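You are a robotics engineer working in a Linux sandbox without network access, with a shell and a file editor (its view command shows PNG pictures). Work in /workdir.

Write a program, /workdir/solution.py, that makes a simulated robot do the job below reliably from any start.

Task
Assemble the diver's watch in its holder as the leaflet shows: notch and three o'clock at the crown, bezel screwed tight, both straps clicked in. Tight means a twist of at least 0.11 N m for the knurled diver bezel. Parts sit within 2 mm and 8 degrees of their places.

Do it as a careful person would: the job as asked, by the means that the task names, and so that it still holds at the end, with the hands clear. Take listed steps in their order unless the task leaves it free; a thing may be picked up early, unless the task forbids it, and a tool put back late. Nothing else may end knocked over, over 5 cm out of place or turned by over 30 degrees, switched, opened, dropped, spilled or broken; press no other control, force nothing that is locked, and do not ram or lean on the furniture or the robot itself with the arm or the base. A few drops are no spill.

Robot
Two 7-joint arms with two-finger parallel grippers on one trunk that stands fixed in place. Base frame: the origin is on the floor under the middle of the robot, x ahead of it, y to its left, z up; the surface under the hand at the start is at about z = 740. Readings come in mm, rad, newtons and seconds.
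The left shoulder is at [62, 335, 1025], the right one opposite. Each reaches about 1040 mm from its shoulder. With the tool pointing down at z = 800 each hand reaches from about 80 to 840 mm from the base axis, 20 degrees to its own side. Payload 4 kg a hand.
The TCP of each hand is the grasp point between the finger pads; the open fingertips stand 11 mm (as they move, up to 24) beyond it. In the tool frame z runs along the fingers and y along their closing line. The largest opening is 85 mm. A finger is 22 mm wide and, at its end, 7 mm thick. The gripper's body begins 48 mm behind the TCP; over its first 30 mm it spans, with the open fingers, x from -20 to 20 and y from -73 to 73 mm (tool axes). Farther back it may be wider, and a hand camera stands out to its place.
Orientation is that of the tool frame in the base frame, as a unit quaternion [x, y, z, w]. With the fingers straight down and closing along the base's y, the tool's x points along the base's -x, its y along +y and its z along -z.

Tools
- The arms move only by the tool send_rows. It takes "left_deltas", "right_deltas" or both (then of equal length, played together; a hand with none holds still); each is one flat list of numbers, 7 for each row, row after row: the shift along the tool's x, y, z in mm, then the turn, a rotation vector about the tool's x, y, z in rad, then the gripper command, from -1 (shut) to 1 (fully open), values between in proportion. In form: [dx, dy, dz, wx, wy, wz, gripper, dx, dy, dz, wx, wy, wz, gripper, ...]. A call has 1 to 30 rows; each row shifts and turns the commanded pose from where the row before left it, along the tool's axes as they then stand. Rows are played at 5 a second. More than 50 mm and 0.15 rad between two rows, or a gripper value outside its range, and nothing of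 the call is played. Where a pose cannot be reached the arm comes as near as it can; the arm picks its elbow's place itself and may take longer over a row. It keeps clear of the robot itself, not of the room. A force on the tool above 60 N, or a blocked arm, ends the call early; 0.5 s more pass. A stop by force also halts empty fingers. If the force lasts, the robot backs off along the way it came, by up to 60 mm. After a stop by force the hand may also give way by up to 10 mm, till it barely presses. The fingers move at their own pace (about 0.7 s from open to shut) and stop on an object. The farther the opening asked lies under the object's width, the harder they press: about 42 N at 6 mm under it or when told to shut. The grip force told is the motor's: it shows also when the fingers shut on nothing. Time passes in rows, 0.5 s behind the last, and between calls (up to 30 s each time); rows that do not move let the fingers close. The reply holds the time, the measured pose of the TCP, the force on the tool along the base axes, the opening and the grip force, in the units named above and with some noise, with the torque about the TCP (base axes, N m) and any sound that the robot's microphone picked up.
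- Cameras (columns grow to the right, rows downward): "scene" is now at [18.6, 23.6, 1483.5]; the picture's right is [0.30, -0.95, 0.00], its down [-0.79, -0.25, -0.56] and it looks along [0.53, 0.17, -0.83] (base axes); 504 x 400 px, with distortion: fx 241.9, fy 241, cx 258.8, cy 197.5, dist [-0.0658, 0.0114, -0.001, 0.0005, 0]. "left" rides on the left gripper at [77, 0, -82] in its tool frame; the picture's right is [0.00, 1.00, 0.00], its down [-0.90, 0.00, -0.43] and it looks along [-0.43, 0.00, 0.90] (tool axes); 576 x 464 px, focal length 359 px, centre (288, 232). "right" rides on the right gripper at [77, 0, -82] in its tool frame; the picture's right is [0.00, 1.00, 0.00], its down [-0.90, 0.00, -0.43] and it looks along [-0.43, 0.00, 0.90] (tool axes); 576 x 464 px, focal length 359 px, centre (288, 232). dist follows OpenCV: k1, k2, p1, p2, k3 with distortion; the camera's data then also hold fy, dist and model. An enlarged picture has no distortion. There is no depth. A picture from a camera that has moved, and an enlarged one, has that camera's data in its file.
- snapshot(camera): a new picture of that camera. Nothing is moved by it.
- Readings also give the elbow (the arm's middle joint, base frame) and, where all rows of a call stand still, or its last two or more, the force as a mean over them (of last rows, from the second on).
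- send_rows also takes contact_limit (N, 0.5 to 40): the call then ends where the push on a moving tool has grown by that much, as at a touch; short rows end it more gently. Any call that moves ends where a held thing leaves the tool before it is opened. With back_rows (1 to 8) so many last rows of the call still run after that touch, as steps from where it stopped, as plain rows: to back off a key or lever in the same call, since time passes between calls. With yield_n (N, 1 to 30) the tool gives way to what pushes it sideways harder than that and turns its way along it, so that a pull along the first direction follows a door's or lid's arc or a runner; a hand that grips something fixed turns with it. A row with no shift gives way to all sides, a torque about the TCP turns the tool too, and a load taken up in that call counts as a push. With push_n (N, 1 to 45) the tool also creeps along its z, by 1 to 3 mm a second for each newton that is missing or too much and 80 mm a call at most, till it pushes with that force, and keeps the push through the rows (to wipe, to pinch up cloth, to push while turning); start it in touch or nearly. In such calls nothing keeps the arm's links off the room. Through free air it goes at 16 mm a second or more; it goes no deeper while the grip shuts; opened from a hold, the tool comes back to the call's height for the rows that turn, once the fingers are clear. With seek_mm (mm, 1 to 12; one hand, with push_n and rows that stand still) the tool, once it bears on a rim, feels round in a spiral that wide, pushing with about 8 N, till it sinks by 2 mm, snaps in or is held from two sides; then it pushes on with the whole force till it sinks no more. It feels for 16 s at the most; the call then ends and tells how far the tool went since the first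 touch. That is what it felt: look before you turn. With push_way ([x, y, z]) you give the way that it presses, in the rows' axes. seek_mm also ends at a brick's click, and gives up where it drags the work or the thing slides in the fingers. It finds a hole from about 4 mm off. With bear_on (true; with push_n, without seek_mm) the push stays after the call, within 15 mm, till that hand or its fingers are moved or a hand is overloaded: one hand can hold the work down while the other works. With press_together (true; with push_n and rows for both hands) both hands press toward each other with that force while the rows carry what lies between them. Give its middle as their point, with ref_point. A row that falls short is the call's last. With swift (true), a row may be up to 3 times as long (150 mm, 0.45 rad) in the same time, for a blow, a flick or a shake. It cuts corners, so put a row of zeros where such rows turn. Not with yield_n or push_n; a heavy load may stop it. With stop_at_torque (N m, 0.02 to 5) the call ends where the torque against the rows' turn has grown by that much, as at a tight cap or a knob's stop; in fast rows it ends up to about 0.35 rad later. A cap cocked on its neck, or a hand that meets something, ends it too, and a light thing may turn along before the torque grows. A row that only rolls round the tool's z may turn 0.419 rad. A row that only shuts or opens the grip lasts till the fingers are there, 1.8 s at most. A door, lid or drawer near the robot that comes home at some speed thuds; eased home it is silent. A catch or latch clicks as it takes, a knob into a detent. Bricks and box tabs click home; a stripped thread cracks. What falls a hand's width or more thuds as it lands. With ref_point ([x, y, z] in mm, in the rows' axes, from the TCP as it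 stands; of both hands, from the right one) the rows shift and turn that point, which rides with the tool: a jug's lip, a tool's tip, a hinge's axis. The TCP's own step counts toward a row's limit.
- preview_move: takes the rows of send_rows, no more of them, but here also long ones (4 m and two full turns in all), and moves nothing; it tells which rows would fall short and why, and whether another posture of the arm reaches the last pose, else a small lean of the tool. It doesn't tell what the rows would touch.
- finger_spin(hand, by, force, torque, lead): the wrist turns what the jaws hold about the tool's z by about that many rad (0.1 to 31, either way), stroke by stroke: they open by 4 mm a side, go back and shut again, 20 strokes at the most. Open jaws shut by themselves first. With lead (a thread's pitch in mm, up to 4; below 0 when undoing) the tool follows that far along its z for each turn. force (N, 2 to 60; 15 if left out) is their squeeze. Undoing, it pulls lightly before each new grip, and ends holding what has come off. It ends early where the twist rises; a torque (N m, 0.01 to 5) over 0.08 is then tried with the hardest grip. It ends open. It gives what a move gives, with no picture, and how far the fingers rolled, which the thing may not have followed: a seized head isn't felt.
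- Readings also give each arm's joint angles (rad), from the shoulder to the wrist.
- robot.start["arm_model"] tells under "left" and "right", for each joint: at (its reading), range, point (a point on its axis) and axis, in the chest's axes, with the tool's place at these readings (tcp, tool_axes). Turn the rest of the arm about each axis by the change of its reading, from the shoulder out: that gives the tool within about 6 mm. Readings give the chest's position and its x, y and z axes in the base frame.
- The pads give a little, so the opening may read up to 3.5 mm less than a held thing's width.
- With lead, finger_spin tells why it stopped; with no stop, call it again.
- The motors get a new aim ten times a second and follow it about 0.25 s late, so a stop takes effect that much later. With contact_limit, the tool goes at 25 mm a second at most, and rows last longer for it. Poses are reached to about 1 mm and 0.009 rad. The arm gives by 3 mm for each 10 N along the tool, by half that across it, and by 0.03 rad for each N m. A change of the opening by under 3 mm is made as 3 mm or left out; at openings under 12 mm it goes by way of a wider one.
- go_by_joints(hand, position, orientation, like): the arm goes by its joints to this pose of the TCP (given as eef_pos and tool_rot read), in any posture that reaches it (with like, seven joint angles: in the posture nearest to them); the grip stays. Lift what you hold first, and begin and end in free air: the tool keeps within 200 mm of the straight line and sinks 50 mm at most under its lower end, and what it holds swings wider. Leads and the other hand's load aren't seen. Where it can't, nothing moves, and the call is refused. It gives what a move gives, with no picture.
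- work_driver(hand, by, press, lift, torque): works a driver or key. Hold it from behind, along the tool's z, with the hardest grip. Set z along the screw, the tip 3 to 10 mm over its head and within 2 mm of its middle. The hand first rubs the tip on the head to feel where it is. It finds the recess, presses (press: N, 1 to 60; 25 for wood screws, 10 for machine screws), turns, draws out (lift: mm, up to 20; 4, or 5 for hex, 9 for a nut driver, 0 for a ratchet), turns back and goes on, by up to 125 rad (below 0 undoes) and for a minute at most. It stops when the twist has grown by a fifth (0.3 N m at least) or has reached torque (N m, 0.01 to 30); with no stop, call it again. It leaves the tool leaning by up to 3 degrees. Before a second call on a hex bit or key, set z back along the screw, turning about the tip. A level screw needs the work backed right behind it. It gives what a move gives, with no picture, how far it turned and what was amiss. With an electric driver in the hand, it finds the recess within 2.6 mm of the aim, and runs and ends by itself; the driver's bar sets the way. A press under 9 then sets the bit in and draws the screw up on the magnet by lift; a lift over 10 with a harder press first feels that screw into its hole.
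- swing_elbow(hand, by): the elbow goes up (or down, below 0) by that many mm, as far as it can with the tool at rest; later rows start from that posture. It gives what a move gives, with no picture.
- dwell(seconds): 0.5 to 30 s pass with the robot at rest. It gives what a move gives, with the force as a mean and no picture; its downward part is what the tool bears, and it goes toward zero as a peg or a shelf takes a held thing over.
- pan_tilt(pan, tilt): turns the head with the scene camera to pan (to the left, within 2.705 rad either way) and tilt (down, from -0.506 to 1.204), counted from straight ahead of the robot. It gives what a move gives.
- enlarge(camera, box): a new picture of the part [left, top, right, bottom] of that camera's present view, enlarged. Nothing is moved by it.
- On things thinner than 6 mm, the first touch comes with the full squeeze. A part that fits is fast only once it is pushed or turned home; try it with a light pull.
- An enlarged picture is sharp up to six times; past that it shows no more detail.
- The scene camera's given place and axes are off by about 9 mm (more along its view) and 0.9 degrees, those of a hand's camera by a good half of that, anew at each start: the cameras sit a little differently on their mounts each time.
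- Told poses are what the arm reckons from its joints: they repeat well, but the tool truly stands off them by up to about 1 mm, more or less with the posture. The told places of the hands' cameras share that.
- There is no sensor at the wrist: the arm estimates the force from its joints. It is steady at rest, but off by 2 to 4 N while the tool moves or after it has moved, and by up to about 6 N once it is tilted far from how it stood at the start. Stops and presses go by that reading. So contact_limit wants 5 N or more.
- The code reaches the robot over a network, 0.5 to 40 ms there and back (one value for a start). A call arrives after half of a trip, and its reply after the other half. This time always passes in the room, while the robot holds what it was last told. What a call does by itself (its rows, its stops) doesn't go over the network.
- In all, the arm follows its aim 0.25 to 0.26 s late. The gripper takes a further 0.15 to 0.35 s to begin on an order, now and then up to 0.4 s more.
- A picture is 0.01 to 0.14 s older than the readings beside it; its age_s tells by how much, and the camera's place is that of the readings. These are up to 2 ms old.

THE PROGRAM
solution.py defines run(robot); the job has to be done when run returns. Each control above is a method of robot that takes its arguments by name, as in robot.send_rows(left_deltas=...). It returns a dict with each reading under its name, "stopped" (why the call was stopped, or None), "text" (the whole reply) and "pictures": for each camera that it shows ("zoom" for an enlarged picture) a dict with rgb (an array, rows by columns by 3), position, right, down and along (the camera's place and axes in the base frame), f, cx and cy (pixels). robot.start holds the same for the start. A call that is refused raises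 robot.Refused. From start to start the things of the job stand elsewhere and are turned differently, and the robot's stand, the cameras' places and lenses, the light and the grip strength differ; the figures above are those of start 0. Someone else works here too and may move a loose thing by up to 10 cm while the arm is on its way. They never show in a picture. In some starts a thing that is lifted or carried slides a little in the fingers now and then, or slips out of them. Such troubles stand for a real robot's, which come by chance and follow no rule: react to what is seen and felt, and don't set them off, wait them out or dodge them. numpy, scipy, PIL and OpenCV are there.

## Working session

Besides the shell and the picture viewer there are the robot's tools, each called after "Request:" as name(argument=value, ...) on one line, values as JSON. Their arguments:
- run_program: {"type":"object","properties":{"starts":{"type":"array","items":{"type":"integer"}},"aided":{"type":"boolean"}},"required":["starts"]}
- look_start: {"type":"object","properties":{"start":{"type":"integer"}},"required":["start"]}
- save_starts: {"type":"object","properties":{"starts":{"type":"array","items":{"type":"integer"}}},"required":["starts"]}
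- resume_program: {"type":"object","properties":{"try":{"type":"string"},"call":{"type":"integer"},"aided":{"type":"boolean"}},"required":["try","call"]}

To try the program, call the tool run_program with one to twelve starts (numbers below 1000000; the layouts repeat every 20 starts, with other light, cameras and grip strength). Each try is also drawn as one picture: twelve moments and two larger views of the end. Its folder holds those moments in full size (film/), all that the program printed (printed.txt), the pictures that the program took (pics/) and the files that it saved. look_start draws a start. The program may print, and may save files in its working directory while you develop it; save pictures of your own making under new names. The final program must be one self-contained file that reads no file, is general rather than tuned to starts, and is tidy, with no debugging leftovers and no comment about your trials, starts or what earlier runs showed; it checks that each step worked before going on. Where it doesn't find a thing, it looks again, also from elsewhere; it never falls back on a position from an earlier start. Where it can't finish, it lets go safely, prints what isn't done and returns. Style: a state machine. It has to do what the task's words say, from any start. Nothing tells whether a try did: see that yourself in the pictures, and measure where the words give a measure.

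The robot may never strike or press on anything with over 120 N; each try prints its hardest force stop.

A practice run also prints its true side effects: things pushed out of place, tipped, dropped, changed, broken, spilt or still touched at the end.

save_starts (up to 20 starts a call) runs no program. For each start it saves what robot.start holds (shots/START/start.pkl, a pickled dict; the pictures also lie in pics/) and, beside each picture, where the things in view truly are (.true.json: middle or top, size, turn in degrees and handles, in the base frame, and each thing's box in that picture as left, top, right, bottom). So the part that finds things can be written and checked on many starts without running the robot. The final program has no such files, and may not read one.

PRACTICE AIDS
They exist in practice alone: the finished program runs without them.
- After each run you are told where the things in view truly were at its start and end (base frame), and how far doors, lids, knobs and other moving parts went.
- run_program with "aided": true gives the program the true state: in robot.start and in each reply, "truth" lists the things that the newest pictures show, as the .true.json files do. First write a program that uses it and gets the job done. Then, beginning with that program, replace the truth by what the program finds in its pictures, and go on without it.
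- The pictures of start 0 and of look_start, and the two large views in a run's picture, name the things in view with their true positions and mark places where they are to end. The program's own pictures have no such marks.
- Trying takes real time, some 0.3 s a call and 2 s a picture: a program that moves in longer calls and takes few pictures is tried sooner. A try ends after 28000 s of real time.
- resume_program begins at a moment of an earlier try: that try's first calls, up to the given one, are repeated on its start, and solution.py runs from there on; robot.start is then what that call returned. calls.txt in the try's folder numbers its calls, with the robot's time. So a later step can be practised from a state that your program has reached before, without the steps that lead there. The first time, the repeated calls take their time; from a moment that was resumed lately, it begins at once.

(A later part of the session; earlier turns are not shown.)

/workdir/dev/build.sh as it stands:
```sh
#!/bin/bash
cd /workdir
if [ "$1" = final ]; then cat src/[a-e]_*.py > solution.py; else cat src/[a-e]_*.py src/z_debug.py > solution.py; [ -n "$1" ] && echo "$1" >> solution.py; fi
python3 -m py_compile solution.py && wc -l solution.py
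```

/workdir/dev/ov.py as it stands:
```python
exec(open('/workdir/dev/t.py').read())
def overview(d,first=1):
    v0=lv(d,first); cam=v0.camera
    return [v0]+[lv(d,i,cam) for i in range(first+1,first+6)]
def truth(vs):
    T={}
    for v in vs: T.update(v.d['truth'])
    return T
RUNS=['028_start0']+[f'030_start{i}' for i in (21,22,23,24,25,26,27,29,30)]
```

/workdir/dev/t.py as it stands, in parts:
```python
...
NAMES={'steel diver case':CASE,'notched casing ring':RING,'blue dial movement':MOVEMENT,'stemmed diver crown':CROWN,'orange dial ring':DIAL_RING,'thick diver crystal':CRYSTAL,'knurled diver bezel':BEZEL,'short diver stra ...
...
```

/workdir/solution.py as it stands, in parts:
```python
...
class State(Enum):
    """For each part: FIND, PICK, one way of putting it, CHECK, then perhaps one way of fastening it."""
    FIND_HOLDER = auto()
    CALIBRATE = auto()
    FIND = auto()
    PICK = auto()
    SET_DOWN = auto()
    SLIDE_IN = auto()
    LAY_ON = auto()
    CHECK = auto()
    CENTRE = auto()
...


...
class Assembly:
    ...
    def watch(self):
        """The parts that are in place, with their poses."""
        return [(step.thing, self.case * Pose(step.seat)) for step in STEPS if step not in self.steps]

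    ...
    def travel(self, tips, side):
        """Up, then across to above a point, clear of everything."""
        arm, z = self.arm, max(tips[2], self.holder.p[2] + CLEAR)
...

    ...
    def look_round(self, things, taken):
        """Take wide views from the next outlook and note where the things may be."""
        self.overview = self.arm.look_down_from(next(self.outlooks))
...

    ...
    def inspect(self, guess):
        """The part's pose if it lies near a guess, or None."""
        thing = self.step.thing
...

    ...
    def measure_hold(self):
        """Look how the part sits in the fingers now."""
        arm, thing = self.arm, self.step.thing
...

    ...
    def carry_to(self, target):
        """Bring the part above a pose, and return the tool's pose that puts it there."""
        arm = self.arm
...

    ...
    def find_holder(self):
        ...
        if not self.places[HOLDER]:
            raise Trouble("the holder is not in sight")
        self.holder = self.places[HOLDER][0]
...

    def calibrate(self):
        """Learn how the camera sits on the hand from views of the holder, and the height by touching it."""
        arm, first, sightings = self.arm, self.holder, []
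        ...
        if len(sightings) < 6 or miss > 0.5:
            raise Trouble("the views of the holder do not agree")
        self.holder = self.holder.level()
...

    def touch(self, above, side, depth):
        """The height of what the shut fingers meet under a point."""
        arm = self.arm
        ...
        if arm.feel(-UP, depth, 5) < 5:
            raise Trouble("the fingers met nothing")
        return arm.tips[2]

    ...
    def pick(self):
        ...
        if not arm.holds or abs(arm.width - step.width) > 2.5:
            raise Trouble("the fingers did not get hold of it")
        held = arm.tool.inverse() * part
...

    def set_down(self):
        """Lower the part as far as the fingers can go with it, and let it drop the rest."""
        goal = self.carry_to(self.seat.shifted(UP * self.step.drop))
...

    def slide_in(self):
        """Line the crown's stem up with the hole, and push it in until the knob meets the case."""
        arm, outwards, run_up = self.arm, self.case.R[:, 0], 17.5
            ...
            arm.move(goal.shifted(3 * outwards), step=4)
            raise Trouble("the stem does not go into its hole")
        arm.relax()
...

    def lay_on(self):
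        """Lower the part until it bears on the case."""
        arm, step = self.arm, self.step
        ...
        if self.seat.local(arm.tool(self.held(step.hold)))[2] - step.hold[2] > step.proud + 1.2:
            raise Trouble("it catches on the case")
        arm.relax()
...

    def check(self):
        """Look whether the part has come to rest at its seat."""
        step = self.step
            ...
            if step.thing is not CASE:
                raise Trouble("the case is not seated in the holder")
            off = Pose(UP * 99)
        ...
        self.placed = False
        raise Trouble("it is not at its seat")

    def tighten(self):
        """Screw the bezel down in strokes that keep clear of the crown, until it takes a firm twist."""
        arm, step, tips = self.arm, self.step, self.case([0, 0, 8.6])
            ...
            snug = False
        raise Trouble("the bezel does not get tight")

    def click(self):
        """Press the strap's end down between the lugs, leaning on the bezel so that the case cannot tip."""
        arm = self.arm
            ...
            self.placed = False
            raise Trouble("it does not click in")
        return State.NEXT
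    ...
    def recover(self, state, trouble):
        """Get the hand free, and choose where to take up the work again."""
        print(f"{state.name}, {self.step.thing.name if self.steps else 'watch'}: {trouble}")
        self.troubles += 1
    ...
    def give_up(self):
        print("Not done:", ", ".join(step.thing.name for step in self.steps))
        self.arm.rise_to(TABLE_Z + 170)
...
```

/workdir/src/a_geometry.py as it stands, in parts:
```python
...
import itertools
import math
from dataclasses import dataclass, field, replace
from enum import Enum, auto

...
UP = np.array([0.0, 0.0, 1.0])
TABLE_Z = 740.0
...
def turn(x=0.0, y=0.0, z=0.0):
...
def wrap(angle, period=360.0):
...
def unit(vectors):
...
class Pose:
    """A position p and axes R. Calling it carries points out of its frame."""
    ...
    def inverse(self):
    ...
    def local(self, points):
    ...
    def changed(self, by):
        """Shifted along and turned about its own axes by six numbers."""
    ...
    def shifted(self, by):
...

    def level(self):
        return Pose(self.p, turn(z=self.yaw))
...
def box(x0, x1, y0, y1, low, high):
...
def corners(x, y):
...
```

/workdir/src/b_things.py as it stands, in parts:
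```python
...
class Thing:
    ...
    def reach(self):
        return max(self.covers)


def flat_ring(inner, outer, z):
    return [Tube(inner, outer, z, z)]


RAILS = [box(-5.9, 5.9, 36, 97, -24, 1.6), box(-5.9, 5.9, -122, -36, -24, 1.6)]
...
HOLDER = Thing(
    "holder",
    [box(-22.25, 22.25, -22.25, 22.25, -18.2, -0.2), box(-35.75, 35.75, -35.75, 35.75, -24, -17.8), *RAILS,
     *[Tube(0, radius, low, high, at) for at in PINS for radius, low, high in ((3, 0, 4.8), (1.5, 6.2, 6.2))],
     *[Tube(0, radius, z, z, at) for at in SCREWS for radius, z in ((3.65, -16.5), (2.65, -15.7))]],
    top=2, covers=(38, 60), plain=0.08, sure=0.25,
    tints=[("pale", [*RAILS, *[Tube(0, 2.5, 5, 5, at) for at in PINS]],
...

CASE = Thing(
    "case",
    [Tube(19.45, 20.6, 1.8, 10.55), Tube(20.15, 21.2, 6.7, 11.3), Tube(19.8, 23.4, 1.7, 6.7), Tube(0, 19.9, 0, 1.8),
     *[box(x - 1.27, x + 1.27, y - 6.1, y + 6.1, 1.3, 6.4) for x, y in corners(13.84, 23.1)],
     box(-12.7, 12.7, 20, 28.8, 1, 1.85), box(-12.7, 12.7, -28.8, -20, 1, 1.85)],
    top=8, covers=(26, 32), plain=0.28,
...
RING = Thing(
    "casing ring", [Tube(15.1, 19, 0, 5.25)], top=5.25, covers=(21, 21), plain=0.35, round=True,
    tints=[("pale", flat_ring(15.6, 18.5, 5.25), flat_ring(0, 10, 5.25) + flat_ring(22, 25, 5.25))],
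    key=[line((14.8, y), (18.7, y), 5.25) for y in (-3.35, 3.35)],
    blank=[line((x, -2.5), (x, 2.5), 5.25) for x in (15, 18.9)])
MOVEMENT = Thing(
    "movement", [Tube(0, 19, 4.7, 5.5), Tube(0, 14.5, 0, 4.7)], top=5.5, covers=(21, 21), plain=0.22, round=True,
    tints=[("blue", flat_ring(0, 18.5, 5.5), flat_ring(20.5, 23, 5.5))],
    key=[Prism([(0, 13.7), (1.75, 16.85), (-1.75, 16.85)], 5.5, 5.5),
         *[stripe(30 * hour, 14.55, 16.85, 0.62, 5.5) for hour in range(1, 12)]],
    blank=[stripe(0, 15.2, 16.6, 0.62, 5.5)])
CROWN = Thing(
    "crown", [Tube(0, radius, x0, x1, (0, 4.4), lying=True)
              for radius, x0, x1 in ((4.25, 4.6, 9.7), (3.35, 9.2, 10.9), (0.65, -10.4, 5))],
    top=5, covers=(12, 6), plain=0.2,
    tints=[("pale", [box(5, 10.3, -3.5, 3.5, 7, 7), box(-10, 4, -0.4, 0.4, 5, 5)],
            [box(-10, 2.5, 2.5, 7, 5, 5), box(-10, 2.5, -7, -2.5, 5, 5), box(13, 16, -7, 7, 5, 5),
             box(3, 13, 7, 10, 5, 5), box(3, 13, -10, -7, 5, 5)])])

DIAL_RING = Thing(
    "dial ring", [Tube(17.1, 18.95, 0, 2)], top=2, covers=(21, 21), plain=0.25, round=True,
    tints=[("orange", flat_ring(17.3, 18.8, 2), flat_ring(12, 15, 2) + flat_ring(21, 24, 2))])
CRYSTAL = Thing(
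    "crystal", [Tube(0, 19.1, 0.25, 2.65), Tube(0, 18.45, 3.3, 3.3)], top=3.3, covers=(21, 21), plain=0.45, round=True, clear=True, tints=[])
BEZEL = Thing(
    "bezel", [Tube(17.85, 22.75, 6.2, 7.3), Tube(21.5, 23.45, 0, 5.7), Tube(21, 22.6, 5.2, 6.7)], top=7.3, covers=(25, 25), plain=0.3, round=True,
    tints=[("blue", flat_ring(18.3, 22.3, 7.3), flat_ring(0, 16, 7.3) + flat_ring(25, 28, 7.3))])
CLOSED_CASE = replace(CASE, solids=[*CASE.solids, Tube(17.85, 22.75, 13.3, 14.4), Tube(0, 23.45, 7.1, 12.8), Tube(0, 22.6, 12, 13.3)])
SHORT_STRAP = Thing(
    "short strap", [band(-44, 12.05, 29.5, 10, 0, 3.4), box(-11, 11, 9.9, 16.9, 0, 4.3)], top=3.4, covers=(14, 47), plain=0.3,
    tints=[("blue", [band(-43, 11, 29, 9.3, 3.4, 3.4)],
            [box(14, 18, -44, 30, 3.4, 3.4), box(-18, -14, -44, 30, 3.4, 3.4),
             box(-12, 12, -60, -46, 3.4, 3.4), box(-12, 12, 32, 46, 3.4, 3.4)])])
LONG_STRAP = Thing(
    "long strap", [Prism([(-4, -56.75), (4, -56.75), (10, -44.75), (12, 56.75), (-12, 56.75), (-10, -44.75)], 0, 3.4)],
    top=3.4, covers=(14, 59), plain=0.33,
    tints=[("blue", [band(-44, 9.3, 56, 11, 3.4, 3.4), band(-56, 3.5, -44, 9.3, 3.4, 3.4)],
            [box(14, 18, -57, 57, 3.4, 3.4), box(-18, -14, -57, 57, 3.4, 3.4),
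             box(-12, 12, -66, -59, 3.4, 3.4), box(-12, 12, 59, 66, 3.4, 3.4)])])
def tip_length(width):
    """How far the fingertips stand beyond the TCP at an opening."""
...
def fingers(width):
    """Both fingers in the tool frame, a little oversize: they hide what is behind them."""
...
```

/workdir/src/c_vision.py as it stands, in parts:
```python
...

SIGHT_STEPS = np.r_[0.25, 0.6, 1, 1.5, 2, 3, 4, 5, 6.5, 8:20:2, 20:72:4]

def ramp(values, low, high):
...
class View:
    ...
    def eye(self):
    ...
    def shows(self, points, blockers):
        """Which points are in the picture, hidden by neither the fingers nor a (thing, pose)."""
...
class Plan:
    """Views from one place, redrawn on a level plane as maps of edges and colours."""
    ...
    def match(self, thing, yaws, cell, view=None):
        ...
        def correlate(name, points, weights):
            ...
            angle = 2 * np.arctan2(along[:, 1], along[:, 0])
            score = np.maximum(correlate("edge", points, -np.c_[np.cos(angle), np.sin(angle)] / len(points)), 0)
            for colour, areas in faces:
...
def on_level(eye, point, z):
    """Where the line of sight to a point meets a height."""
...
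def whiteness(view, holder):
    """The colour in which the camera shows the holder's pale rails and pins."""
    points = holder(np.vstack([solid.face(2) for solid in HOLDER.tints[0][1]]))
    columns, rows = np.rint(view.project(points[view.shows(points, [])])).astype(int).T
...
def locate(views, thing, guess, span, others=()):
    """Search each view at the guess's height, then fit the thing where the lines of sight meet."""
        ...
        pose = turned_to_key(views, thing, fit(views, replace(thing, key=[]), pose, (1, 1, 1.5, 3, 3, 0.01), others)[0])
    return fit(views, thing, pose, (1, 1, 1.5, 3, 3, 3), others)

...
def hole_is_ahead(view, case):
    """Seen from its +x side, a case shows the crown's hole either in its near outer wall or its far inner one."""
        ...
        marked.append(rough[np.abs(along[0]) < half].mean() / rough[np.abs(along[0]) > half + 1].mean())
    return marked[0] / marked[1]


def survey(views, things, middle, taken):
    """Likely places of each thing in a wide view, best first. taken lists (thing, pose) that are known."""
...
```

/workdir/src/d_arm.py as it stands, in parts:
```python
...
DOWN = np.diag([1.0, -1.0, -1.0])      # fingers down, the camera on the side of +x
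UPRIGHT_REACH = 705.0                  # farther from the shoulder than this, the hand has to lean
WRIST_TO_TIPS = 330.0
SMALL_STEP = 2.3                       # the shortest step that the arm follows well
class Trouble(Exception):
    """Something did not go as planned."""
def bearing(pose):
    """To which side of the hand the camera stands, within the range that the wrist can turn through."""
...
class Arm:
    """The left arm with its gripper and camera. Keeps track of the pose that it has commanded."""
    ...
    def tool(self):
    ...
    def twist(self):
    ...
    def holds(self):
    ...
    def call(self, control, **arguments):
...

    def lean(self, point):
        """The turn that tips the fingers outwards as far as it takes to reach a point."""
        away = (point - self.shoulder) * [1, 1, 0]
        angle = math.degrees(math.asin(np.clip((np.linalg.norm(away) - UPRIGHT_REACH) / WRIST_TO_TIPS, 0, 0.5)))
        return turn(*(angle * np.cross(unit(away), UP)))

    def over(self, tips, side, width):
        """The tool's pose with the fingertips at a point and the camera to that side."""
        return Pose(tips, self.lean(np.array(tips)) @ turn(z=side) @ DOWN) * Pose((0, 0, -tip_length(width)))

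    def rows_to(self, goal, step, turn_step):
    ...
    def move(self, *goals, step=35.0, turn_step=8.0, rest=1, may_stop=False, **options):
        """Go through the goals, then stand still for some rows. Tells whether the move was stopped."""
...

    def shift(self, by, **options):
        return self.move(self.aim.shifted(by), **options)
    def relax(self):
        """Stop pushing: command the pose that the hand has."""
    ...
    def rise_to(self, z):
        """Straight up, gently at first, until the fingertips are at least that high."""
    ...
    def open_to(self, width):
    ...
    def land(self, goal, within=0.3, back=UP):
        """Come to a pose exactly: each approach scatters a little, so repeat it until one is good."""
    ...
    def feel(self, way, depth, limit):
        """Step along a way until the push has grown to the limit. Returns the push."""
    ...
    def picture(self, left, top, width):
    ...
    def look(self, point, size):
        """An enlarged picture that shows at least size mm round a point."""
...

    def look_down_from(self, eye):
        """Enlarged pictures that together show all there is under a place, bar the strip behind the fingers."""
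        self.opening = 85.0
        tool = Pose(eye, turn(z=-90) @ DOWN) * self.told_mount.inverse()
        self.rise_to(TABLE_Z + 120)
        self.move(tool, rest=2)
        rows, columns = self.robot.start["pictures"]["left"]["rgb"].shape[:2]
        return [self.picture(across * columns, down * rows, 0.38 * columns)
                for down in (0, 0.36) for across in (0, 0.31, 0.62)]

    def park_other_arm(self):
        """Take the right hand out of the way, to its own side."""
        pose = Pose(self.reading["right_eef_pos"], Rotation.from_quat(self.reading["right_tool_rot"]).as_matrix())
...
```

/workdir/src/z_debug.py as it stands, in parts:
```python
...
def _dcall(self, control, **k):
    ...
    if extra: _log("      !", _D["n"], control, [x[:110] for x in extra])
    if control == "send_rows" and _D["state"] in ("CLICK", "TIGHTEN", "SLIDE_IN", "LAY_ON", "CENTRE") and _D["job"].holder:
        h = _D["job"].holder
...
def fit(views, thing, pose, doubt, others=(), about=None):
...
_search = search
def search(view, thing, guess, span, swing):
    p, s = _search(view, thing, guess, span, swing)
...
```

View /tmp/m.png

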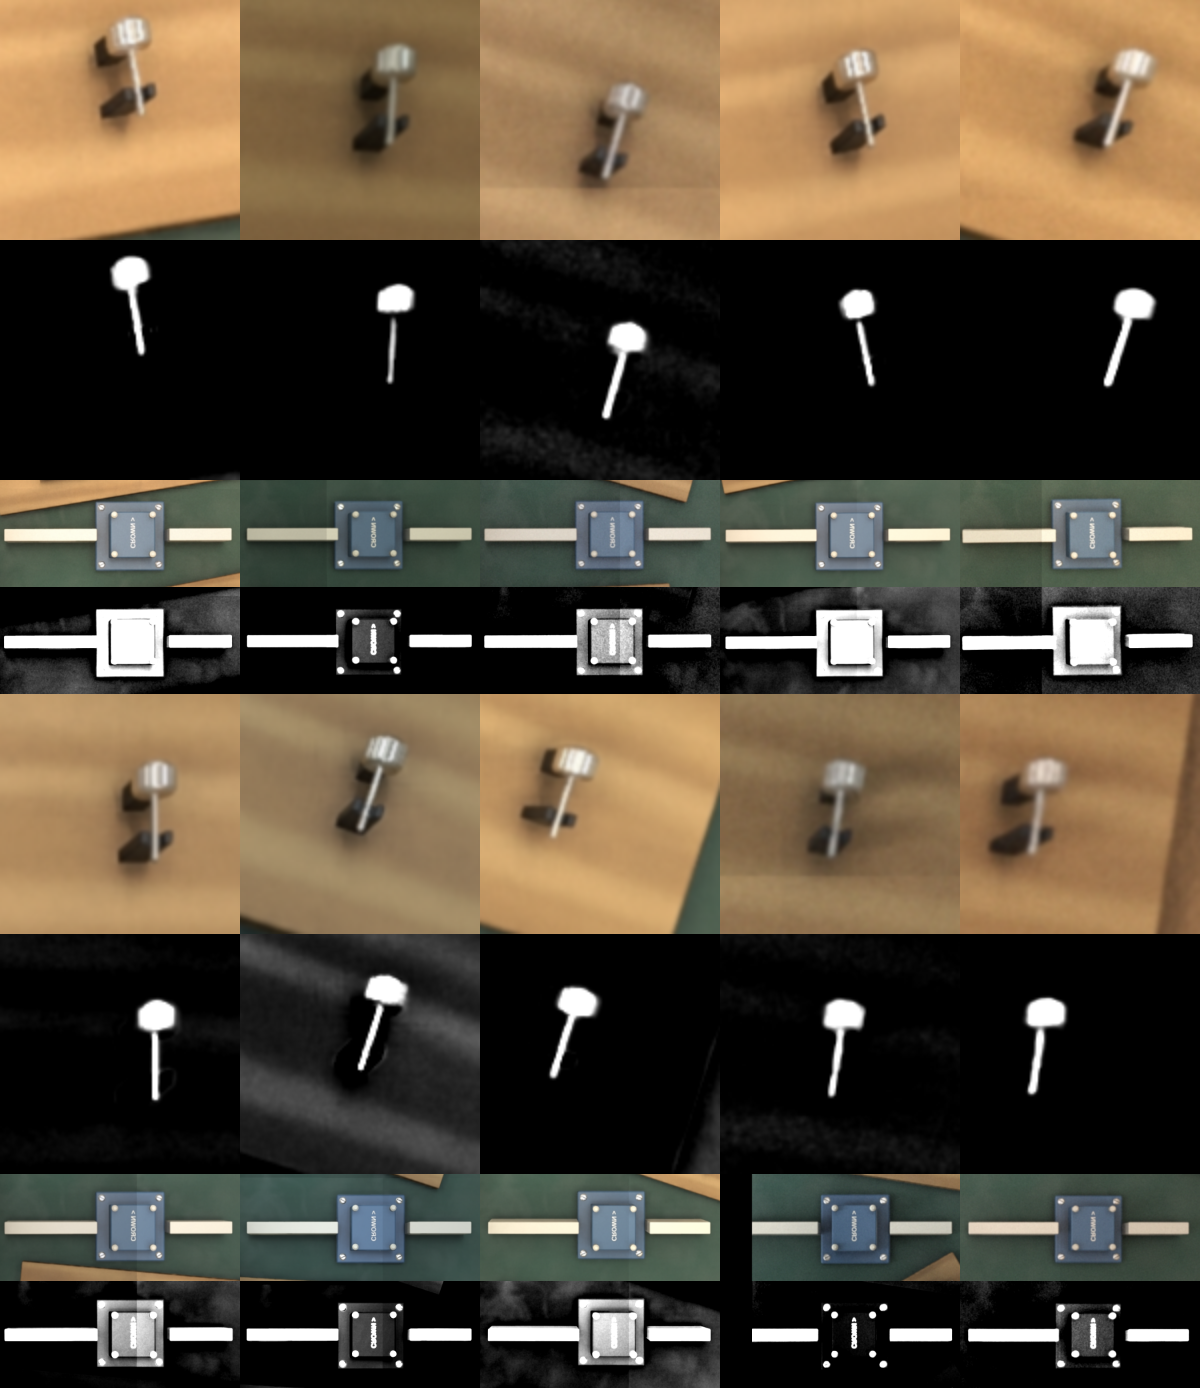

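```bash
cd /workdir; python3 - <<'E'
p='src/b_things.py'; s=open(p).read()
a=s.index('    top=2, covers=(38, 60), plain=0.08'); b=s.index('CASE = Thing(')
s=s[:a]+'''    top=2, covers=(38, 60), plain=0.1, sure=0.25,
    tints=[("pale", [RAILS[0]], [box(13, 19, 42, 97, 2, 2), box(-19, -13, 42, 97, 2, 2), box(-15, 15, 103, 122, 2, 2)]),
           ("pale", [RAILS[1]], [box(13, 19, -122, -42, 2, 2), box(-19, -13, -122, -42, 2, 2)])])

'''+s[b:]
a=s.index('    top=5, covers=(12, 6)'); b=s.index('DIAL_RING = Thing(')
s=s[:a]+'''    top=5, covers=(12, 6), plain=0.2,
    tints=[("pale", [box(5, 10.3, -3.5, 3.5, 6, 6)],
            [box(13, 16, -7, 7, 5, 5), box(3, 13, 6.5, 9, 5, 5), box(3, 13, -9, -6.5, 5, 5)]),
           ("pale", [box(-10, 4, -0.3, 0.3, 5, 5)],
            [box(-10, 2.5, 2, 4, 5, 5), box(-10, 2.5, -4, -2, 5, 5), box(-17, -13, -2, 2, 5, 5)])])

'''+s[b:]
open(p,'w').write(s)
p='src/c_vision.py'; s=open(p).read()
s=s.replace('''HOLDER.tints[0][1]]))''','''RAILS]))''').replace("the holder's pale rails and pins","the holder's pale rails")
s=s.replace('''score = np.maximum(correlate("edge", points, -np.c_[np.cos(angle), np.sin(angle)] / len(points)), 0)''','''score = ramp(correlate("edge", points, -np.c_[np.cos(angle), np.sin(angle)] / len(points)), -FLOOR, 1)''')
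s=s.replace("SIGHT_STEPS =","FLOOR = 0\nSIGHT_STEPS =")
open(p,'w').write(s)
E
cat > /tmp/s2.py <<'E'
exec(open('/workdir/dev/ov.py').read())
_pose_at = Plan.pose_at
def _dp(self, thing, scores, yaws):
    p = _pose_at(self, thing, scores, yaws); p.score = float(scores.max()); return p
Plan.pose_at=_dp
ORDER=[BEZEL, DIAL_RING, RING, CASE, LONG_STRAP, SHORT_STRAP, MOVEMENT, CROWN, CRYSTAL]
INV={v:k for k,v in NAMES.items()}
for t in [HOLDER]+ORDER: t.plain0=t.plain
for d in RUNS[int(sys.argv[1])::2]:
    vs=overview(d); T=truth(vs); mid=[*vs[0].eye.p[:2],764]
    HOLDER.plain=0.02
    h=survey(vs,[HOLDER],mid,[])[HOLDER]
    w=np.mean([whiteness(v,h[0]) for v in vs if v.shows(h[0]([[0,-80,2],[0,70,2]]),[]).any()],0); vs[0].camera.white=w
    out='%s H %.2f/%.2f w%s'%(d[4:],h[0].score,h[1].score,w)
    r=survey(vs,ORDER,mid,[(HOLDER,h[0])])
    for t in ORDER:
        c=np.array(T[INV[t]][0]); tr=[p for p in r[t] if np.hypot(*(p.p-c)[:2])<22]; fa=[p.score for p in r[t] if p not in tr]
        out+=' | %s %.2f/%.2f'%(t.name[:5],tr[0].score if tr else 0,max(fa+[0]))
        if t is CROWN and tr: out+=' dy%.0f'%wrap(tr[0].yaw-T[INV[t]][1])
    print(out,flush=True)
E
export OMP_NUM_THREADS=1; (python3 /tmp/s2.py 0 > /tmp/o0 &  python3 /tmp/s2.py 1 > /tmp/o1; wait); cat /tmp/o0 /tmp/o1
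```

```text
start0 H 0.13/0.05 w[1.04 1.02 0.94] | bezel 0.63/0.00 | dial  0.79/0.00 | casin 0.76/0.00 | case 0.63/0.22 | long  0.50/0.27 | short 0.51/0.00 | movem 0.40/0.00 | crown 0.14/0.00 dy2 | cryst 0.57/0.25
start22 H 0.16/0.03 w[1.05 1.01 0.94] | bezel 0.67/0.00 | dial  0.77/0.00 | casin 0.78/0.00 | case 0.60/0.00 | long  0.45/0.24 | short 0.44/0.00 | movem 0.39/0.00 | crown 0.17/0.00 dy-1 | cryst 0.42/0.26
start24 H 0.19/0.04 w[1.08 1.02 0.9 ] | bezel 0.58/0.00 | dial  0.77/0.00 | casin 0.65/0.00 | case 0.47/0.00 | long  0.49/0.27 | short 0.47/0.00 | movem 0.40/0.00 | crown 0.23/0.00 dy-4 | cryst 0.45/0.27
start26 H 0.15/0.04 w[1.   1.02 0.98] | bezel 0.64/0.00 | dial  0.70/0.00 | casin 0.78/0.00 | case 0.64/0.14 | long  0.46/0.25 | short 0.47/0.00 | movem 0.40/0.00 | crown 0.13/0.00 dy-3 | cryst 0.51/0.25
start29 H 0.13/0.03 w[1.03 1.02 0.96] | bezel 0.63/0.00 | dial  0.74/0.00 | casin 0.73/0.00 | case 0.64/0.00 | long  0.47/0.24 | short 0.45/0.00 | movem 0.35/0.00 | crown 0.22/0.12 dy-2 | cryst 0.00/0.26
start21 H 0.15/0.02 w[1.06 1.04 0.9 ] | bezel 0.62/0.00 | dial  0.74/0.00 | casin 0.77/0.00 | case 0.49/0.00 | long  0.43/0.23 | short 0.37/0.00 | movem 0.40/0.00 | crown 0.16/0.00 dy-4 | cryst 0.45/0.28
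start23 H 0.14/0.04 w[1.07 1.02 0.91] | bezel 0.69/0.00 | dial  0.81/0.00 | casin 0.75/0.00 | case 0.58/0.16 | long  0.46/0.26 | short 0.48/0.00 | movem 0.43/0.00 | crown 0.11/0.00 dy-4 | cryst 0.56/0.25Traceback (most recent call last):
  File "/tmp/s2.py", line 14, in <module>
    out='%s H %.2f/%.2f w%s'%(d[4:],h[0].score,h[1].score,w)
                                               ~^^^
IndexError: list index out of range
```

```bash
cd /workdir; python3 - <<'E'
p='src/b_things.py'; s=open(p).read()
s=s.replace("top=2, covers=(38, 60), plain=0.1,","top=2, covers=(38, 60), plain=0.14,").replace("top=5, covers=(12, 6), plain=0.2,","top=5, covers=(12, 6), plain=0.1,")
open(p,'w').write(s)
p='src/c_vision.py'; s=open(p).read()
s=s.replace("FLOOR = 0\n","").replace('''score = ramp(correlate("edge", points, -np.c_[np.cos(angle), np.sin(angle)] / len(points)), -FLOOR, 1)''','''score = np.maximum(correlate("edge", points, -np.c_[np.cos(angle), np.sin(angle)] / len(points)), 0)''')
s=s.replace("    return marked[0] / marked[1]\n","    return marked[0] > marked[1]\n")
open(p,'w').write(s)

p='src/d_arm.py'; s=open(p).read()
a=s.index("    def look_down_from"); b=s.index("    def park_other_arm")
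s=s[:a]+'''    def look_down_from(self, eye):
        """Enlarged pictures that together show all there is under a place, bar the strip behind the fingers."""
        self.rise_to(TABLE_Z + 150)
        self.open_to(85)
        self.swing_to(Pose(eye, turn(z=-90) @ DOWN) * self.told_mount.inverse())
        rows, columns = self.robot.start["pictures"]["left"]["rgb"].shape[:2]
        views = [self.picture(across * columns, down * rows, 0.38 * columns)
                 for down in (0, 0.36) for across in (0, 0.31, 0.62)]
        self.swing_to(self.over([*eye[:2], TABLE_Z + 180], 0, 85))
        return views

'''+s[b:]
s=s.replace('''    def shift(self, by''','''    def swing_to(self, goal):
        """Go by the joints, into the posture that has the elbow up and so away from any wall."""
        azimuth = math.radians(self.azimuth(goal.p))
        posture = [-azimuth, 0.4, 0, 1.8, 0, 1, azimuth - math.radians(bearing(goal))]
        stopped = self.call("go_by_joints", hand="left", position=goal.p.tolist(), like=posture,
                            orientation=Rotation.from_matrix(goal.R).as_quat().tolist())["stopped"]
        self.aim = self.tool
        if stopped:
            raise Trouble(stopped)
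        self.move(rest=2)

    def shift(self, by''')
s=s.replace('''    def lean(self, point):
        """The turn that tips the fingers outwards as far as it takes to reach a point."""
        away = (point - self.shoulder) * [1, 1, 0]
        angle = math.degrees(math.asin(np.clip((np.linalg.norm(away) - UPRIGHT_REACH) / WRIST_TO_TIPS, 0, 0.5)))
        return turn(*(angle * np.cross(unit(away), UP)))

    def over(self, tips, side, width):
        """The tool's pose with the fingertips at a point and the camera to that side."""
        return Pose(tips, self.lean(np.array(tips)) @ turn(z=side) @ DOWN) * Pose((0, 0, -tip_length(width)))
''','''    def azimuth(self, point):
        return math.degrees(math.atan2(point[1] - self.shoulder[1], point[0] - self.shoulder[0]))

    def lean(self, point):
        """How far the fingers have to tip outwards to reach a point."""
        beyond = math.dist(point[:2], self.shoulder[:2]) - UPRIGHT_REACH
        return math.degrees(math.asin(np.clip(beyond / WRIST_TO_TIPS, 0, 0.5)))

    def over(self, tips, side, width):
        """The tool's pose with the fingertips at a point and the camera to that side."""
        azimuth = self.azimuth(tips)
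        axes = turn(z=azimuth) @ turn(y=-self.lean(tips)) @ turn(z=side - azimuth) @ DOWN
        return Pose(tips, axes) * Pose((0, 0, -tip_length(width)))
''')
open(p,'w').write(s)
E
cat > src/e_job.py <<'E'
# ---------------------------------------------------------------- the job

class State(Enum):
    """For each part: FIND, PICK, one way of putting it, CHECK, then perhaps one way of fastening it."""
    FIND_HOLDER = auto()
    CALIBRATE = auto()
    FIND = auto()
    PICK = auto()
    SET_DOWN = auto()
    SLIDE_IN = auto()
    LAY_ON = auto()
    CHECK = auto()
    CENTRE = auto()
    TIGHTEN = auto()
    SQUARE = auto()
    CLICK = auto()
    NEXT = auto()
    REVIEW = auto()
    NUDGE = auto()
    RECOVER = auto()
    GIVE_UP = auto()
    LEAVE = auto()
    END = auto()


@dataclass(eq=False)
class Step:
    thing: Thing
    seat: tuple                  # where it belongs, in the frame of the case
    hold: tuple                  # where the fingertips take it, in its own frame
    side: float                  # to which side of it the camera stands then
    width: float                 # the opening that holds it
    put: State
    fasten: State = State.NEXT
    proud: float = 0.0           # how far above its seat it rests until it is fastened
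    inside: bool = False         # it lies inside the case, where the fingers cannot follow it


STEPS = [
    Step(CASE, (0, 0, 0), (0, 0, 3), 90, 46.3, State.SET_DOWN),
    Step(RING, (0, 0, 2), (0, 0, 3), 0, 37.7, State.SET_DOWN, inside=True),
    Step(MOVEMENT, (0, 0, 2.2), (0, 0, 3.2), 0, 38, State.SET_DOWN, inside=True),
    Step(CROWN, (19.4, 0, 0.2), (16.15, 0, 1.6), 0, 8.3, State.SLIDE_IN),
    Step(DIAL_RING, (0, 0, 7.8), (0, 0, -0.8), 0, 37.7, State.SET_DOWN, inside=True),
    Step(CRYSTAL, (0, 0, 9.9), (0, 0, 0.3), 0, 38.3, State.SET_DOWN, inside=True),
    Step(BEZEL, (0, 0, 7.2), (0, 0, 1.5), 0, 46.5, State.LAY_ON, State.TIGHTEN, proud=1.0),
    Step(SHORT_STRAP, (0, 68.5, 2.1), (0, -25.5, -0.5), 90, 23.4, State.LAY_ON, State.CLICK, proud=1.2),
    Step(LONG_STRAP, (0, -81.25, 2.1), (0, 38.25, -0.5), 90, 23.4, State.LAY_ON, State.CLICK, proud=1.2)]
SURVEY_ORDER = [BEZEL, DIAL_RING, RING, CASE, LONG_STRAP, SHORT_STRAP, MOVEMENT, CROWN, CRYSTAL]

OUTLOOKS = [(450, 180, 1200), (380, 250, 1160), (400, 30, 1160), (560, 60, 1160), (560, 280, 1160)]
HOLDER_HEIGHT = 24.0
LEVELS = (-5, -15, -24, 2, 11)        # what a part may lie on, from the holder's top: stand, board, mat, rail, case
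CLEAR = 23.0                          # fingertips this far above the holder's top pass over everything
RIM = 11.9                            # fingertips this far above it just clear the open case
SQUEEZE = 2.8
MAX_TROUBLES = 3


class Assembly:
    def __init__(self, robot):
        self.robot, self.arm = robot, Arm(robot)
        self.steps = list(STEPS)
        self.outlooks = itertools.cycle(OUTLOOKS)
        self.overview = None          # the latest wide views
        self.calibrated = False
        self.holder = None            # poses in the base frame
        self.case = None
        self.part = None
        self.places = {}              # where each part may be, the likeliest first
        self.held = None              # the part's pose in the tool frame while it is held
        self.placed = False           # the part has been let go at its seat
        self.troubles = 0             # what has gone wrong with this part so far
        self.tries = Counter()        # how often each state has been entered for this part

    def run(self):
        state = State.FIND_HOLDER
        while state is not State.END:
            self.tries[state] += 1
            try:
                state = getattr(self, state.name.lower())()
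            except (Trouble, self.robot.Refused) as trouble:
                print(f"{state.name}, {self.step.thing.name if self.steps else 'watch'}: {trouble}")
                self.troubles += 1
                if state in (State.GIVE_UP, State.LEAVE):
                    state = State.LEAVE if state is State.GIVE_UP else State.END
                else:
                    state = State.GIVE_UP if self.troubles > MAX_TROUBLES else State.RECOVER

    @property
    def step(self):
        return self.steps[0]

    @property
    def seat(self):
        return (self.case or self.holder) * Pose(self.step.seat)

    @property
    def watch(self):
        """The parts that are in place, with their poses."""
        return [(step.thing, self.case * Pose(step.seat)) for step in STEPS if step not in self.steps]

    # ------------------------------------------------------------ moving and looking

    def travel(self, tips, side):
        """Up, then across to above a point, clear of everything."""
        arm, z = self.arm, max(tips[2], self.holder.p[2] + CLEAR)
        arm.rise_to(self.holder.p[2] + CLEAR - 2)
        if self.held is None:
            arm.opening = 85.0
        arm.move(arm.over([*tips[:2], z], side, 0 if self.held is None else arm.width))

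    def views_of(self, point, side, size):
        """Two views of a point. The hand steps aside towards the holder, and stays aside if it holds a part."""
        axes = turn(z=side)
        across = math.copysign(40, (self.holder.p - point) @ axes[:, 1])
        views = []
        for aside in ((-45, across, 0), (0, 0, 0) if self.held is None else (-45, -across, 0)):
            self.travel(point + axes @ aside, side)
            views.append(self.arm.look(point, size))
        return views

    def look_round(self, things, taken):
        """Take wide views from the next outlook and note where the things may be."""
        self.overview = self.arm.look_down_from(next(self.outlooks))
        self.read_overview(things, taken)

    def read_overview(self, things, taken):
        top = self.holder.p[2] if self.holder else TABLE_Z + HOLDER_HEIGHT
        self.places = survey(self.overview, things, [*self.overview[0].eye.p[:2], top], taken)

    def inspect(self, guess):
        """The part's pose if it lies near a guess, or None."""
        thing = self.step.thing
        if thing.round:
            guess = guess.facing(self.arm.azimuth(guess.p) if self.arm.lean(guess.p) else self.holder.yaw)
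        elif thing is CASE:
            guess = guess.facing(self.holder.yaw + wrap(guess.yaw - self.holder.yaw, 180))
        views = self.views_of(guess([0, 0, thing.top]), guess.yaw + self.step.side, 2 * thing.reach + 30)
        found = []
        for level in LEVELS:
            top = on_level(views[-1].eye.p, guess([0, 0, thing.top]), self.holder.p[2] + level + thing.top)
            start = Pose([*(top + guess.p)[:2] / 2, self.holder.p[2] + level], guess.R)
            found.append(locate(views, thing, start, 20, self.watch))
            if found[-1][1] > 1.3 * thing.sure:
                break
        pose, met = max(found, key=lambda result: result[1])
        if met < thing.sure:
            return None
        level = self.holder.p[2] + min(LEVELS, key=lambda z: abs(self.holder.p[2] + z - pose.p[2]))
        if abs(level - pose.p[2]) < 2 and pose.tilt < 4:
            pose = fit_level(views, thing, Pose([*pose.p[:2], (pose.p[2] + level) / 2], pose.R), self.watch)[0]
        if thing is CASE:
            self.travel(pose([50, 0, 0]), pose.yaw)
            if not hole_is_ahead(self.arm.look(pose([0, 0, 5]), 55), pose):
                pose = pose.facing(pose.yaw + 180)
        return pose

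    def measure_case(self, views=None):
        """Find where the case stands in the play that the holder gives it."""
        views = views or self.views_of(self.holder([0, 0, 6]), self.holder.yaw, 75)
        thing = CLOSED_CASE if self.case and (BEZEL in dict(self.watch) or self.tries[State.TIGHTEN]) else CASE
        others = [(other, pose) for other, pose in self.watch if other not in (CASE, BEZEL)]
        pose, met = fit_level(views, thing, self.case or self.holder, others)
        free, free_met = fit(views, thing, pose, (1.5, 1.5, 2.5, 4, 4, 2), others)
        lifted = free_met > 1.2 * met and (free.p[2] - self.holder.p[2] > 1.5 or free.tilt > 3)
        if met < thing.sure or lifted or np.linalg.norm(pose.p - self.holder.p) > 2.5:
            raise Trouble("the case is not seated in the holder")
        self.case = pose

    def measure_hold(self):
        """Look how the part sits in the fingers now."""
        arm, thing = self.arm, self.step.thing
        self.need_hold()
        expected = arm.tool * self.held
        view = arm.look(expected([0, 0, thing.top / 2]), 2 * thing.reach + 22)
        fingertips = Pose(arm.tips, arm.tool.R)
        (pose, met), (slid, slid_met) = (fit([view], thing, expected, doubt, about=fingertips) for doubt in
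                                         ((0.3, 0.15, 0.1, 0.3, 1.5, 1), (3, 0.2, 2, 0.5, 8, 5)))
        if slid_met > 1.2 * met:
            pose, met = slid, slid_met
        if met > thing.sure:
            self.held = arm.tool.inverse() * pose

    def need_hold(self):
        if not self.arm.holds:
            raise Trouble("it has slipped out of the fingers")

    def carry_to(self, target):
        """Bring the part above a pose, and return the tool's pose that puts it there."""
        goal = target * self.held.inverse()
        self.travel(goal([0, 0, tip_length(self.arm.width)]), goal.yaw)
        self.measure_hold()
        return target * self.held.inverse()

    def let_go(self):
        self.need_hold()
        self.arm.open_to(self.step.width + 8)
        self.held, self.placed = None, True
        return State.CHECK

    # ------------------------------------------------------------ getting ready

    def find_holder(self):
        self.arm.park_other_arm()
        self.holder, self.arm.camera.mount = None, self.arm.told_mount
        self.look_round([HOLDER], [])
        if not self.places[HOLDER]:
            raise Trouble("the holder is not in sight")
        self.holder = self.places[HOLDER][0]
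        return State.CALIBRATE

    def calibrate(self):
        """Learn how the camera sits on the hand from views of the holder, and the height by touching it."""
        arm, first, sightings = self.arm, self.holder, []
        for side, aside in ((0, (0, 0, 70)), (0, (-60, 45, 45)), (90, (0, 0, 45)), (90, (-50, -45, 110)),
                            (-90, (0, 0, 110)), (-90, (-60, 45, 45)), (-90, (0, 0, 35))):
            self.travel(self.holder.p + turn(z=side) @ aside, side)
            view = arm.look(self.holder([0, 0, -10]), 125)
            guesses = [search(view, HOLDER, self.holder.shifted(UP * z), 25, 3)[0]
                       for z in ((-8, 0, 8) if len(sightings) < 3 else (0,))]
            seen, met = max((fit([view], HOLDER, guess, (2, 2, 5, 1, 1, 2)) for guess in guesses),
                            key=lambda result: result[1])
            if met > HOLDER.sure:
                sightings.append((view, view.eye, seen))
                self.holder, miss = calibrate(arm.camera, arm.told_mount, first, sightings)
            if not sightings:
                raise Trouble("that is not the holder")
        if len(sightings) < 6 or miss > 0.5:
            raise Trouble("the views of the holder do not agree")
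        self.holder = self.holder.level()
        higher = self.touch(self.holder.p + UP * 15, self.holder.yaw, 30) - self.holder.p[2]
        self.holder = self.holder.shifted(UP * higher)
        arm.camera.mount = arm.camera.mount.shifted(-UP * higher)
        arm.camera.white = whiteness(sightings[-1][0], self.holder)
        self.read_overview(SURVEY_ORDER, [(HOLDER, self.holder)])
        self.calibrated, self.troubles = True, 0
        return State.FIND

    def touch(self, above, side, depth):
        """The height of what the shut fingers meet under a point."""
        arm = self.arm
        self.travel(above, side)
        arm.open_to(0)
        arm.move(arm.over(above, side, 0), step=8)
        if arm.feel(-UP, depth, 5) < 5:
            raise Trouble("the fingers met nothing")
        return arm.tips[2]

    # ------------------------------------------------------------ one part

    def find(self):
        step, self.placed = self.step, False
        for outlooks_left in range(len(OUTLOOKS), -1, -1):
            while self.places[step.thing]:
                self.part = self.inspect(self.places[step.thing].pop(0))
                if self.part:
                    self.places[step.thing].insert(0, self.part)
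                    self.placed = step.inside and math.dist(self.part.p[:2], self.seat.p[:2]) < 5
                    return State.CHECK if self.placed else State.PICK
            if outlooks_left:
                left = [other.thing for other in self.steps]
                self.look_round([thing for thing in SURVEY_ORDER if thing in left], [(HOLDER, self.holder), *self.watch])
        print(f"The {step.thing.name} is nowhere to be seen.")
        return State.GIVE_UP

    def pick(self):
        """Take the part. A round one is taken from another side each time, in case something was in the way."""
        arm, step, part = self.arm, self.step, self.part
        side = part.yaw + step.side + (45 * ((self.tries[State.PICK] - 1) % 4) if step.thing.round else 0)
        if step.thing.round and not step.thing.key:
            part = part.facing(side)
        grip = arm.over(part(step.hold), side, step.width)
        self.travel(part(step.hold), side)
        arm.open_to(step.width + 9)
        arm.move(grip.shifted(UP * 5), step=5, contact_limit=12)
        arm.land(grip)
        arm.open_to(step.width - SQUEEZE)
        if not arm.holds or abs(arm.width - step.width) > 2.5:
            raise Trouble("the fingers did not get hold of it")
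        held = arm.tool.inverse() * part
        square = turn(x=-math.degrees(math.asin(held.R[1, 2]))) @ held.R
        self.held = Pose(held(step.hold) * [1, 0, 1] - square @ step.hold, square)
        arm.heard = ""
        return step.put

    def set_down(self):
        """Lower the part as far as the fingers can go with it, and let it drop the rest."""
        arm, step = self.arm, self.step
        goal = self.carry_to(self.seat.shifted(UP * 0.3))
        if step.inside:
            tips = goal([(*at, tip_length(arm.width)) for at in corners(8, arm.width / 2)])
            goal = goal.shifted(UP * max(0, self.holder.p[2] + RIM - tips[:, 2].min()))
        arm.move(goal.shifted(UP * 8), step=6, rest=0)
        arm.land(goal)
        return self.let_go()

    def slide_in(self):
        """Line the crown's stem up with the hole, and push it in until the knob meets the case."""
        arm, outwards, run_up = self.arm, self.case.R[:, 0], 17.5
        goal = self.carry_to(self.seat.shifted(outwards * run_up))
        arm.move(goal.shifted(3 * outwards), step=5, contact_limit=12)
        arm.land(goal, back=outwards)
        arm.feel(-outwards, run_up + 4, 3.5)
        if self.seat.local((arm.tool * self.held).p)[0] > 1.5:
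            arm.move(goal.shifted(3 * outwards), step=4)
            raise Trouble("the stem does not go into its hole")
        arm.relax()
        return self.let_go()

    def lay_on(self):
        """Lower the part until it bears on the case."""
        arm, step = self.arm, self.step
        goal = self.carry_to(self.seat.shifted(UP * (step.proud + 5)))
        arm.move(goal.shifted(UP * 5), step=6, rest=0)
        arm.land(goal)
        arm.feel(-UP, 9, 3)
        if self.seat.local(arm.tool(self.held(step.hold)))[2] - step.hold[2] > step.proud + 1.2:
            raise Trouble("it catches on the case")
        arm.relax()
        return self.let_go()

    def check(self):
        """Look whether the part has come to rest at its seat."""
        step = self.step
        views = self.views_of((self.seat.p + self.holder.p) / 2 + UP * 6, self.holder.yaw, 70 + math.hypot(*step.seat[:2]))
        self.places[step.thing].insert(0, self.seat)
        self.placed = False
        self.measure_case(views)
        if step.thing is CASE:
            return State.NEXT
        rest = self.seat.shifted(UP * step.proud)
        self.part, met = find_near(views, step.thing, rest, self.watch)
        off = rest.inverse() * self.part
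        if met < step.thing.sure:
            raise Trouble("it is not at its seat")
        if np.linalg.norm(off.p) < 1.8 and off.tilt < 3.5 and abs(off.yaw) < 6:
            self.placed = True
            return step.fasten
        if step.inside and self.tries[State.CENTRE] < 4:
            self.placed = True
            return State.CENTRE
        raise Trouble("it lies askew")

    def centre(self):
        """Push a part that hangs on the rim towards the middle, so that it drops in."""
        arm, step, off = self.arm, self.step, self.part.p - self.case.p
        side = wrap(math.degrees(math.atan2(off[1], off[0])) + 90 + 45, 180) - 45
        tips = self.case([0, 0, RIM])
        self.travel(tips, side)
        arm.open_to(step.width + 16)
        arm.move(arm.over(tips + UP * 5, side, step.width), step=5, contact_limit=12)
        arm.land(arm.over(tips, side, step.width))
        arm.open_to(step.width)
        arm.open_to(step.width + 8)
        return State.CHECK

    def tighten(self):
        """Screw the bezel down in strokes that keep clear of the crown, until it takes a firm twist."""
        arm, step, tips = self.arm, self.step, self.case([0, 0, 8.6])
        start, end = (arm.over(tips, self.holder.yaw + swing, step.width) for swing in (48, -48))
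        self.travel(tips, bearing(start))
        snug = False
        for _ in range(24):
            arm.open_to(step.width + 8)
            arm.land(start, within=0.5)
            if not snug:
                arm.open_to(step.width - SQUEEZE - 0.7)
                snug = arm.move(end, turn_step=5.7, may_stop=True, stop_at_torque=0.2)
                continue
            arm.open_to(step.width - 10)
            idle = arm.twist
            for angle in range(3, 96, 3):
                arm.move(Pose(start.p, turn(z=-angle) @ start.R), rest=2)
                if arm.twist - idle > 0.3:
                    arm.move(Pose(start.p, turn(z=4.5 - angle) @ start.R))
                    arm.open_to(step.width + 8)
                    return State.SQUARE
            snug = False
        raise Trouble("the bezel does not get tight")

    def square(self):
        """Tightening turns the case against the holder's pins: turn it back to the middle of its play."""
        arm, step = self.arm, self.step
        self.measure_case()
        off = wrap(self.case.yaw - self.holder.yaw)
        if abs(off) < 1 or self.tries[State.SQUARE] > 3:
            return State.NEXT
        tips = self.case([0, 0, 8.6])
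        arm.open_to(step.width + 8)
        arm.land(arm.over(tips, self.holder.yaw + off, step.width))
        arm.open_to(step.width - SQUEEZE)
        arm.move(Pose(arm.aim.p, turn(z=-off) @ arm.aim.R))
        arm.open_to(step.width + 8)
        return State.SQUARE

    def click(self):
        """Press the strap's end down between the lugs, leaning on the bezel so that the case cannot tip."""
        arm, side = self.arm, self.case.yaw + 90
        outwards = self.case.R[:, 1] * np.sign(self.step.seat[1])
        above, slant = self.case.p + outwards * 35.2 + UP * 9.5, 0.35 + 0.1 * min(self.tries[State.CLICK], 3)
        self.travel(above, side)
        arm.open_to(0)
        arm.land(arm.over(above, side, 0))
        arm.move(rest=2)
        idle, push = arm.force, np.zeros(3)
        for _ in range(18):
            if "snap" in arm.heard or push[2] > 46:
                break
            inwards = np.clip((max(5, slant * (push[2] + 4)) - push @ outwards) / 1.5, -2, 3)
            arm.shift(-UP * SMALL_STEP - outwards * inwards, rest=2)
            push = arm.force - idle
        arm.move(Pose(arm.tool.p + outwards, arm.aim.R), step=4)
        if "snap" not in arm.heard:
            self.placed = False
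            raise Trouble("it does not click in")
        self.measure_case()
        return State.NEXT

    def next(self):
        self.steps.pop(0)
        self.placed, self.troubles, self.tries = False, 0, Counter()
        return State.FIND if self.steps else State.REVIEW

    # ------------------------------------------------------------ the whole watch

    def review(self):
        """Nothing holds the crown in, so look whether it has crept out."""
        views = self.views_of(self.holder([10, 0, 6]), self.holder.yaw, 80)
        self.measure_case(views)
        others = dict(self.watch)
        seat = others.pop(CROWN)
        self.part, met = max((fit(views, CROWN, seat.changed([out, 0, 0, 0, 0, 0]), (1, 0.4, 0.4, 0.01, 1, 1), others.items())
                              for out in (0, 2, 4, 6, 9)), key=lambda result: result[1])
        if met > CROWN.sure and seat.local(self.part.p)[0] < 0.8:
            return State.LEAVE
        if self.tries[State.NUDGE] > 3:
            print("Not done: the crown does not stay in.")
            return State.LEAVE
        return State.NUDGE

    def nudge(self):
        """Push the crown home with the edge of the shut fingers."""
        arm, home = self.arm, self.case([41.3, 0, 2])
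        outwards = self.case.R[:, 0]
        self.travel(home + 15 * outwards, self.case.yaw)
        arm.open_to(0)
        goal = arm.over(home, self.case.yaw, 0)
        arm.move(goal.shifted(15 * outwards), step=5, contact_limit=12)
        arm.move(goal.shifted(-outwards * 0.7 * self.tries[State.NUDGE]), step=2.5, rest=2)
        arm.move(goal.shifted(6 * outwards), step=2.5)
        return State.REVIEW

    # ------------------------------------------------------------ trouble and ending

    def recover(self):
        """Get the hand free, and choose where to take up the work again."""
        arm = self.arm
        arm.relax()
        if not self.calibrated:
            return State.FIND_HOLDER
        if not self.steps:
            return State.REVIEW
        if self.held is not None and arm.holds:
            if self.case:
                self.measure_case()
            return self.step.put
        if self.held is not None:
            self.places[self.step.thing].insert(0, (arm.tool * self.held).level())
            self.held = None
        arm.open_to(max(arm.opening, self.step.width + 8))
        return State.CHECK if self.placed else State.FIND

    def give_up(self):
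        """Put back what the hand holds."""
        arm = self.arm
        print("Not done:", ", ".join(step.thing.name for step in self.steps) or "the last look at the crown")
        arm.relax()
        if self.held is not None and arm.holds:
            arm.move(self.carry_to(self.part), step=4, may_stop=True, contact_limit=8)
        return State.LEAVE

    def leave(self):
        arm = self.arm
        arm.open_to(max(arm.opening, arm.width + 8))
        arm.rise_to(TABLE_Z + 170)
        return State.END


def run(robot):
    Assembly(robot).run()
E
python3 - <<'E'
p='/workdir/src/a_geometry.py'; s=open(p).read()
s=s.replace("import math\n","import math\nfrom collections import Counter\n")
s=s.replace('''    def level(self):''','''    def facing(self, yaw):
        return self.changed([0, 0, 0, 0, 0, yaw - self.yaw])

    def level(self):''')
open(p,'w').write(s)
p='/workdir/src/c_vision.py'; s=open(p).read()
s=s.replace('''def search(view''','''def fit_level(views, thing, pose, others):
    """Fit a thing that lies flat at a known height."""
    pose, met = fit(views, thing, pose.level(), (1, 1, 1e-3, 1e-3, 1e-3, thing.turn_doubt(2.5)), others)
    return pose.level(), met


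def find_near(views, thing, seat, others):
    """Fit a thing at its seat, unless it fits clearly better above or beside it."""
    pose, met = fit(views, thing, seat, (0.6, 0.6, 0.4, 1, 1, thing.turn_doubt(3)), others)
    off, off_met = max((fit(views, thing, seat.shifted(UP * z), (1.5, 1.5, 2, 6, 6, thing.turn_doubt(4)), others)
                        for z in (1, 5, 9)), key=lambda result: result[1])
    return (off, off_met) if off_met > 1.2 * met else (pose, met)


def search(view''')
open(p,'w').write(s)
p='/workdir/src/b_things.py'; s=open(p).read()
s=s.replace('''        return max(self.covers)
''','''        return max(self.covers)

    def turn_doubt(self, angle):
        """A round thing without a key looks the same at any turn, so none is fitted."""
        return 0.01 if self.round and not self.key else angle
''')
open(p,'w').write(s)
p='/workdir/src/c_vision.py'; s=open(p).read()
s=s.replace("return fit(views, thing, pose, (1, 1, 1.5, 3, 3, 3), others)","return fit(views, thing, pose, (1, 1, 1.5, 3, 3, thing.turn_doubt(3)), others)")
open(p,'w').write(s)
p='/workdir/src/z_debug.py'; s=open(p).read()
s=s.replace('"LAY_ON", "CENTRE")','"LAY_ON", "CENTRE", "SQUARE", "NUDGE")')
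open(p,'w').write(s)
E
dev/build.sh
```

```text
1406 solution.py
```

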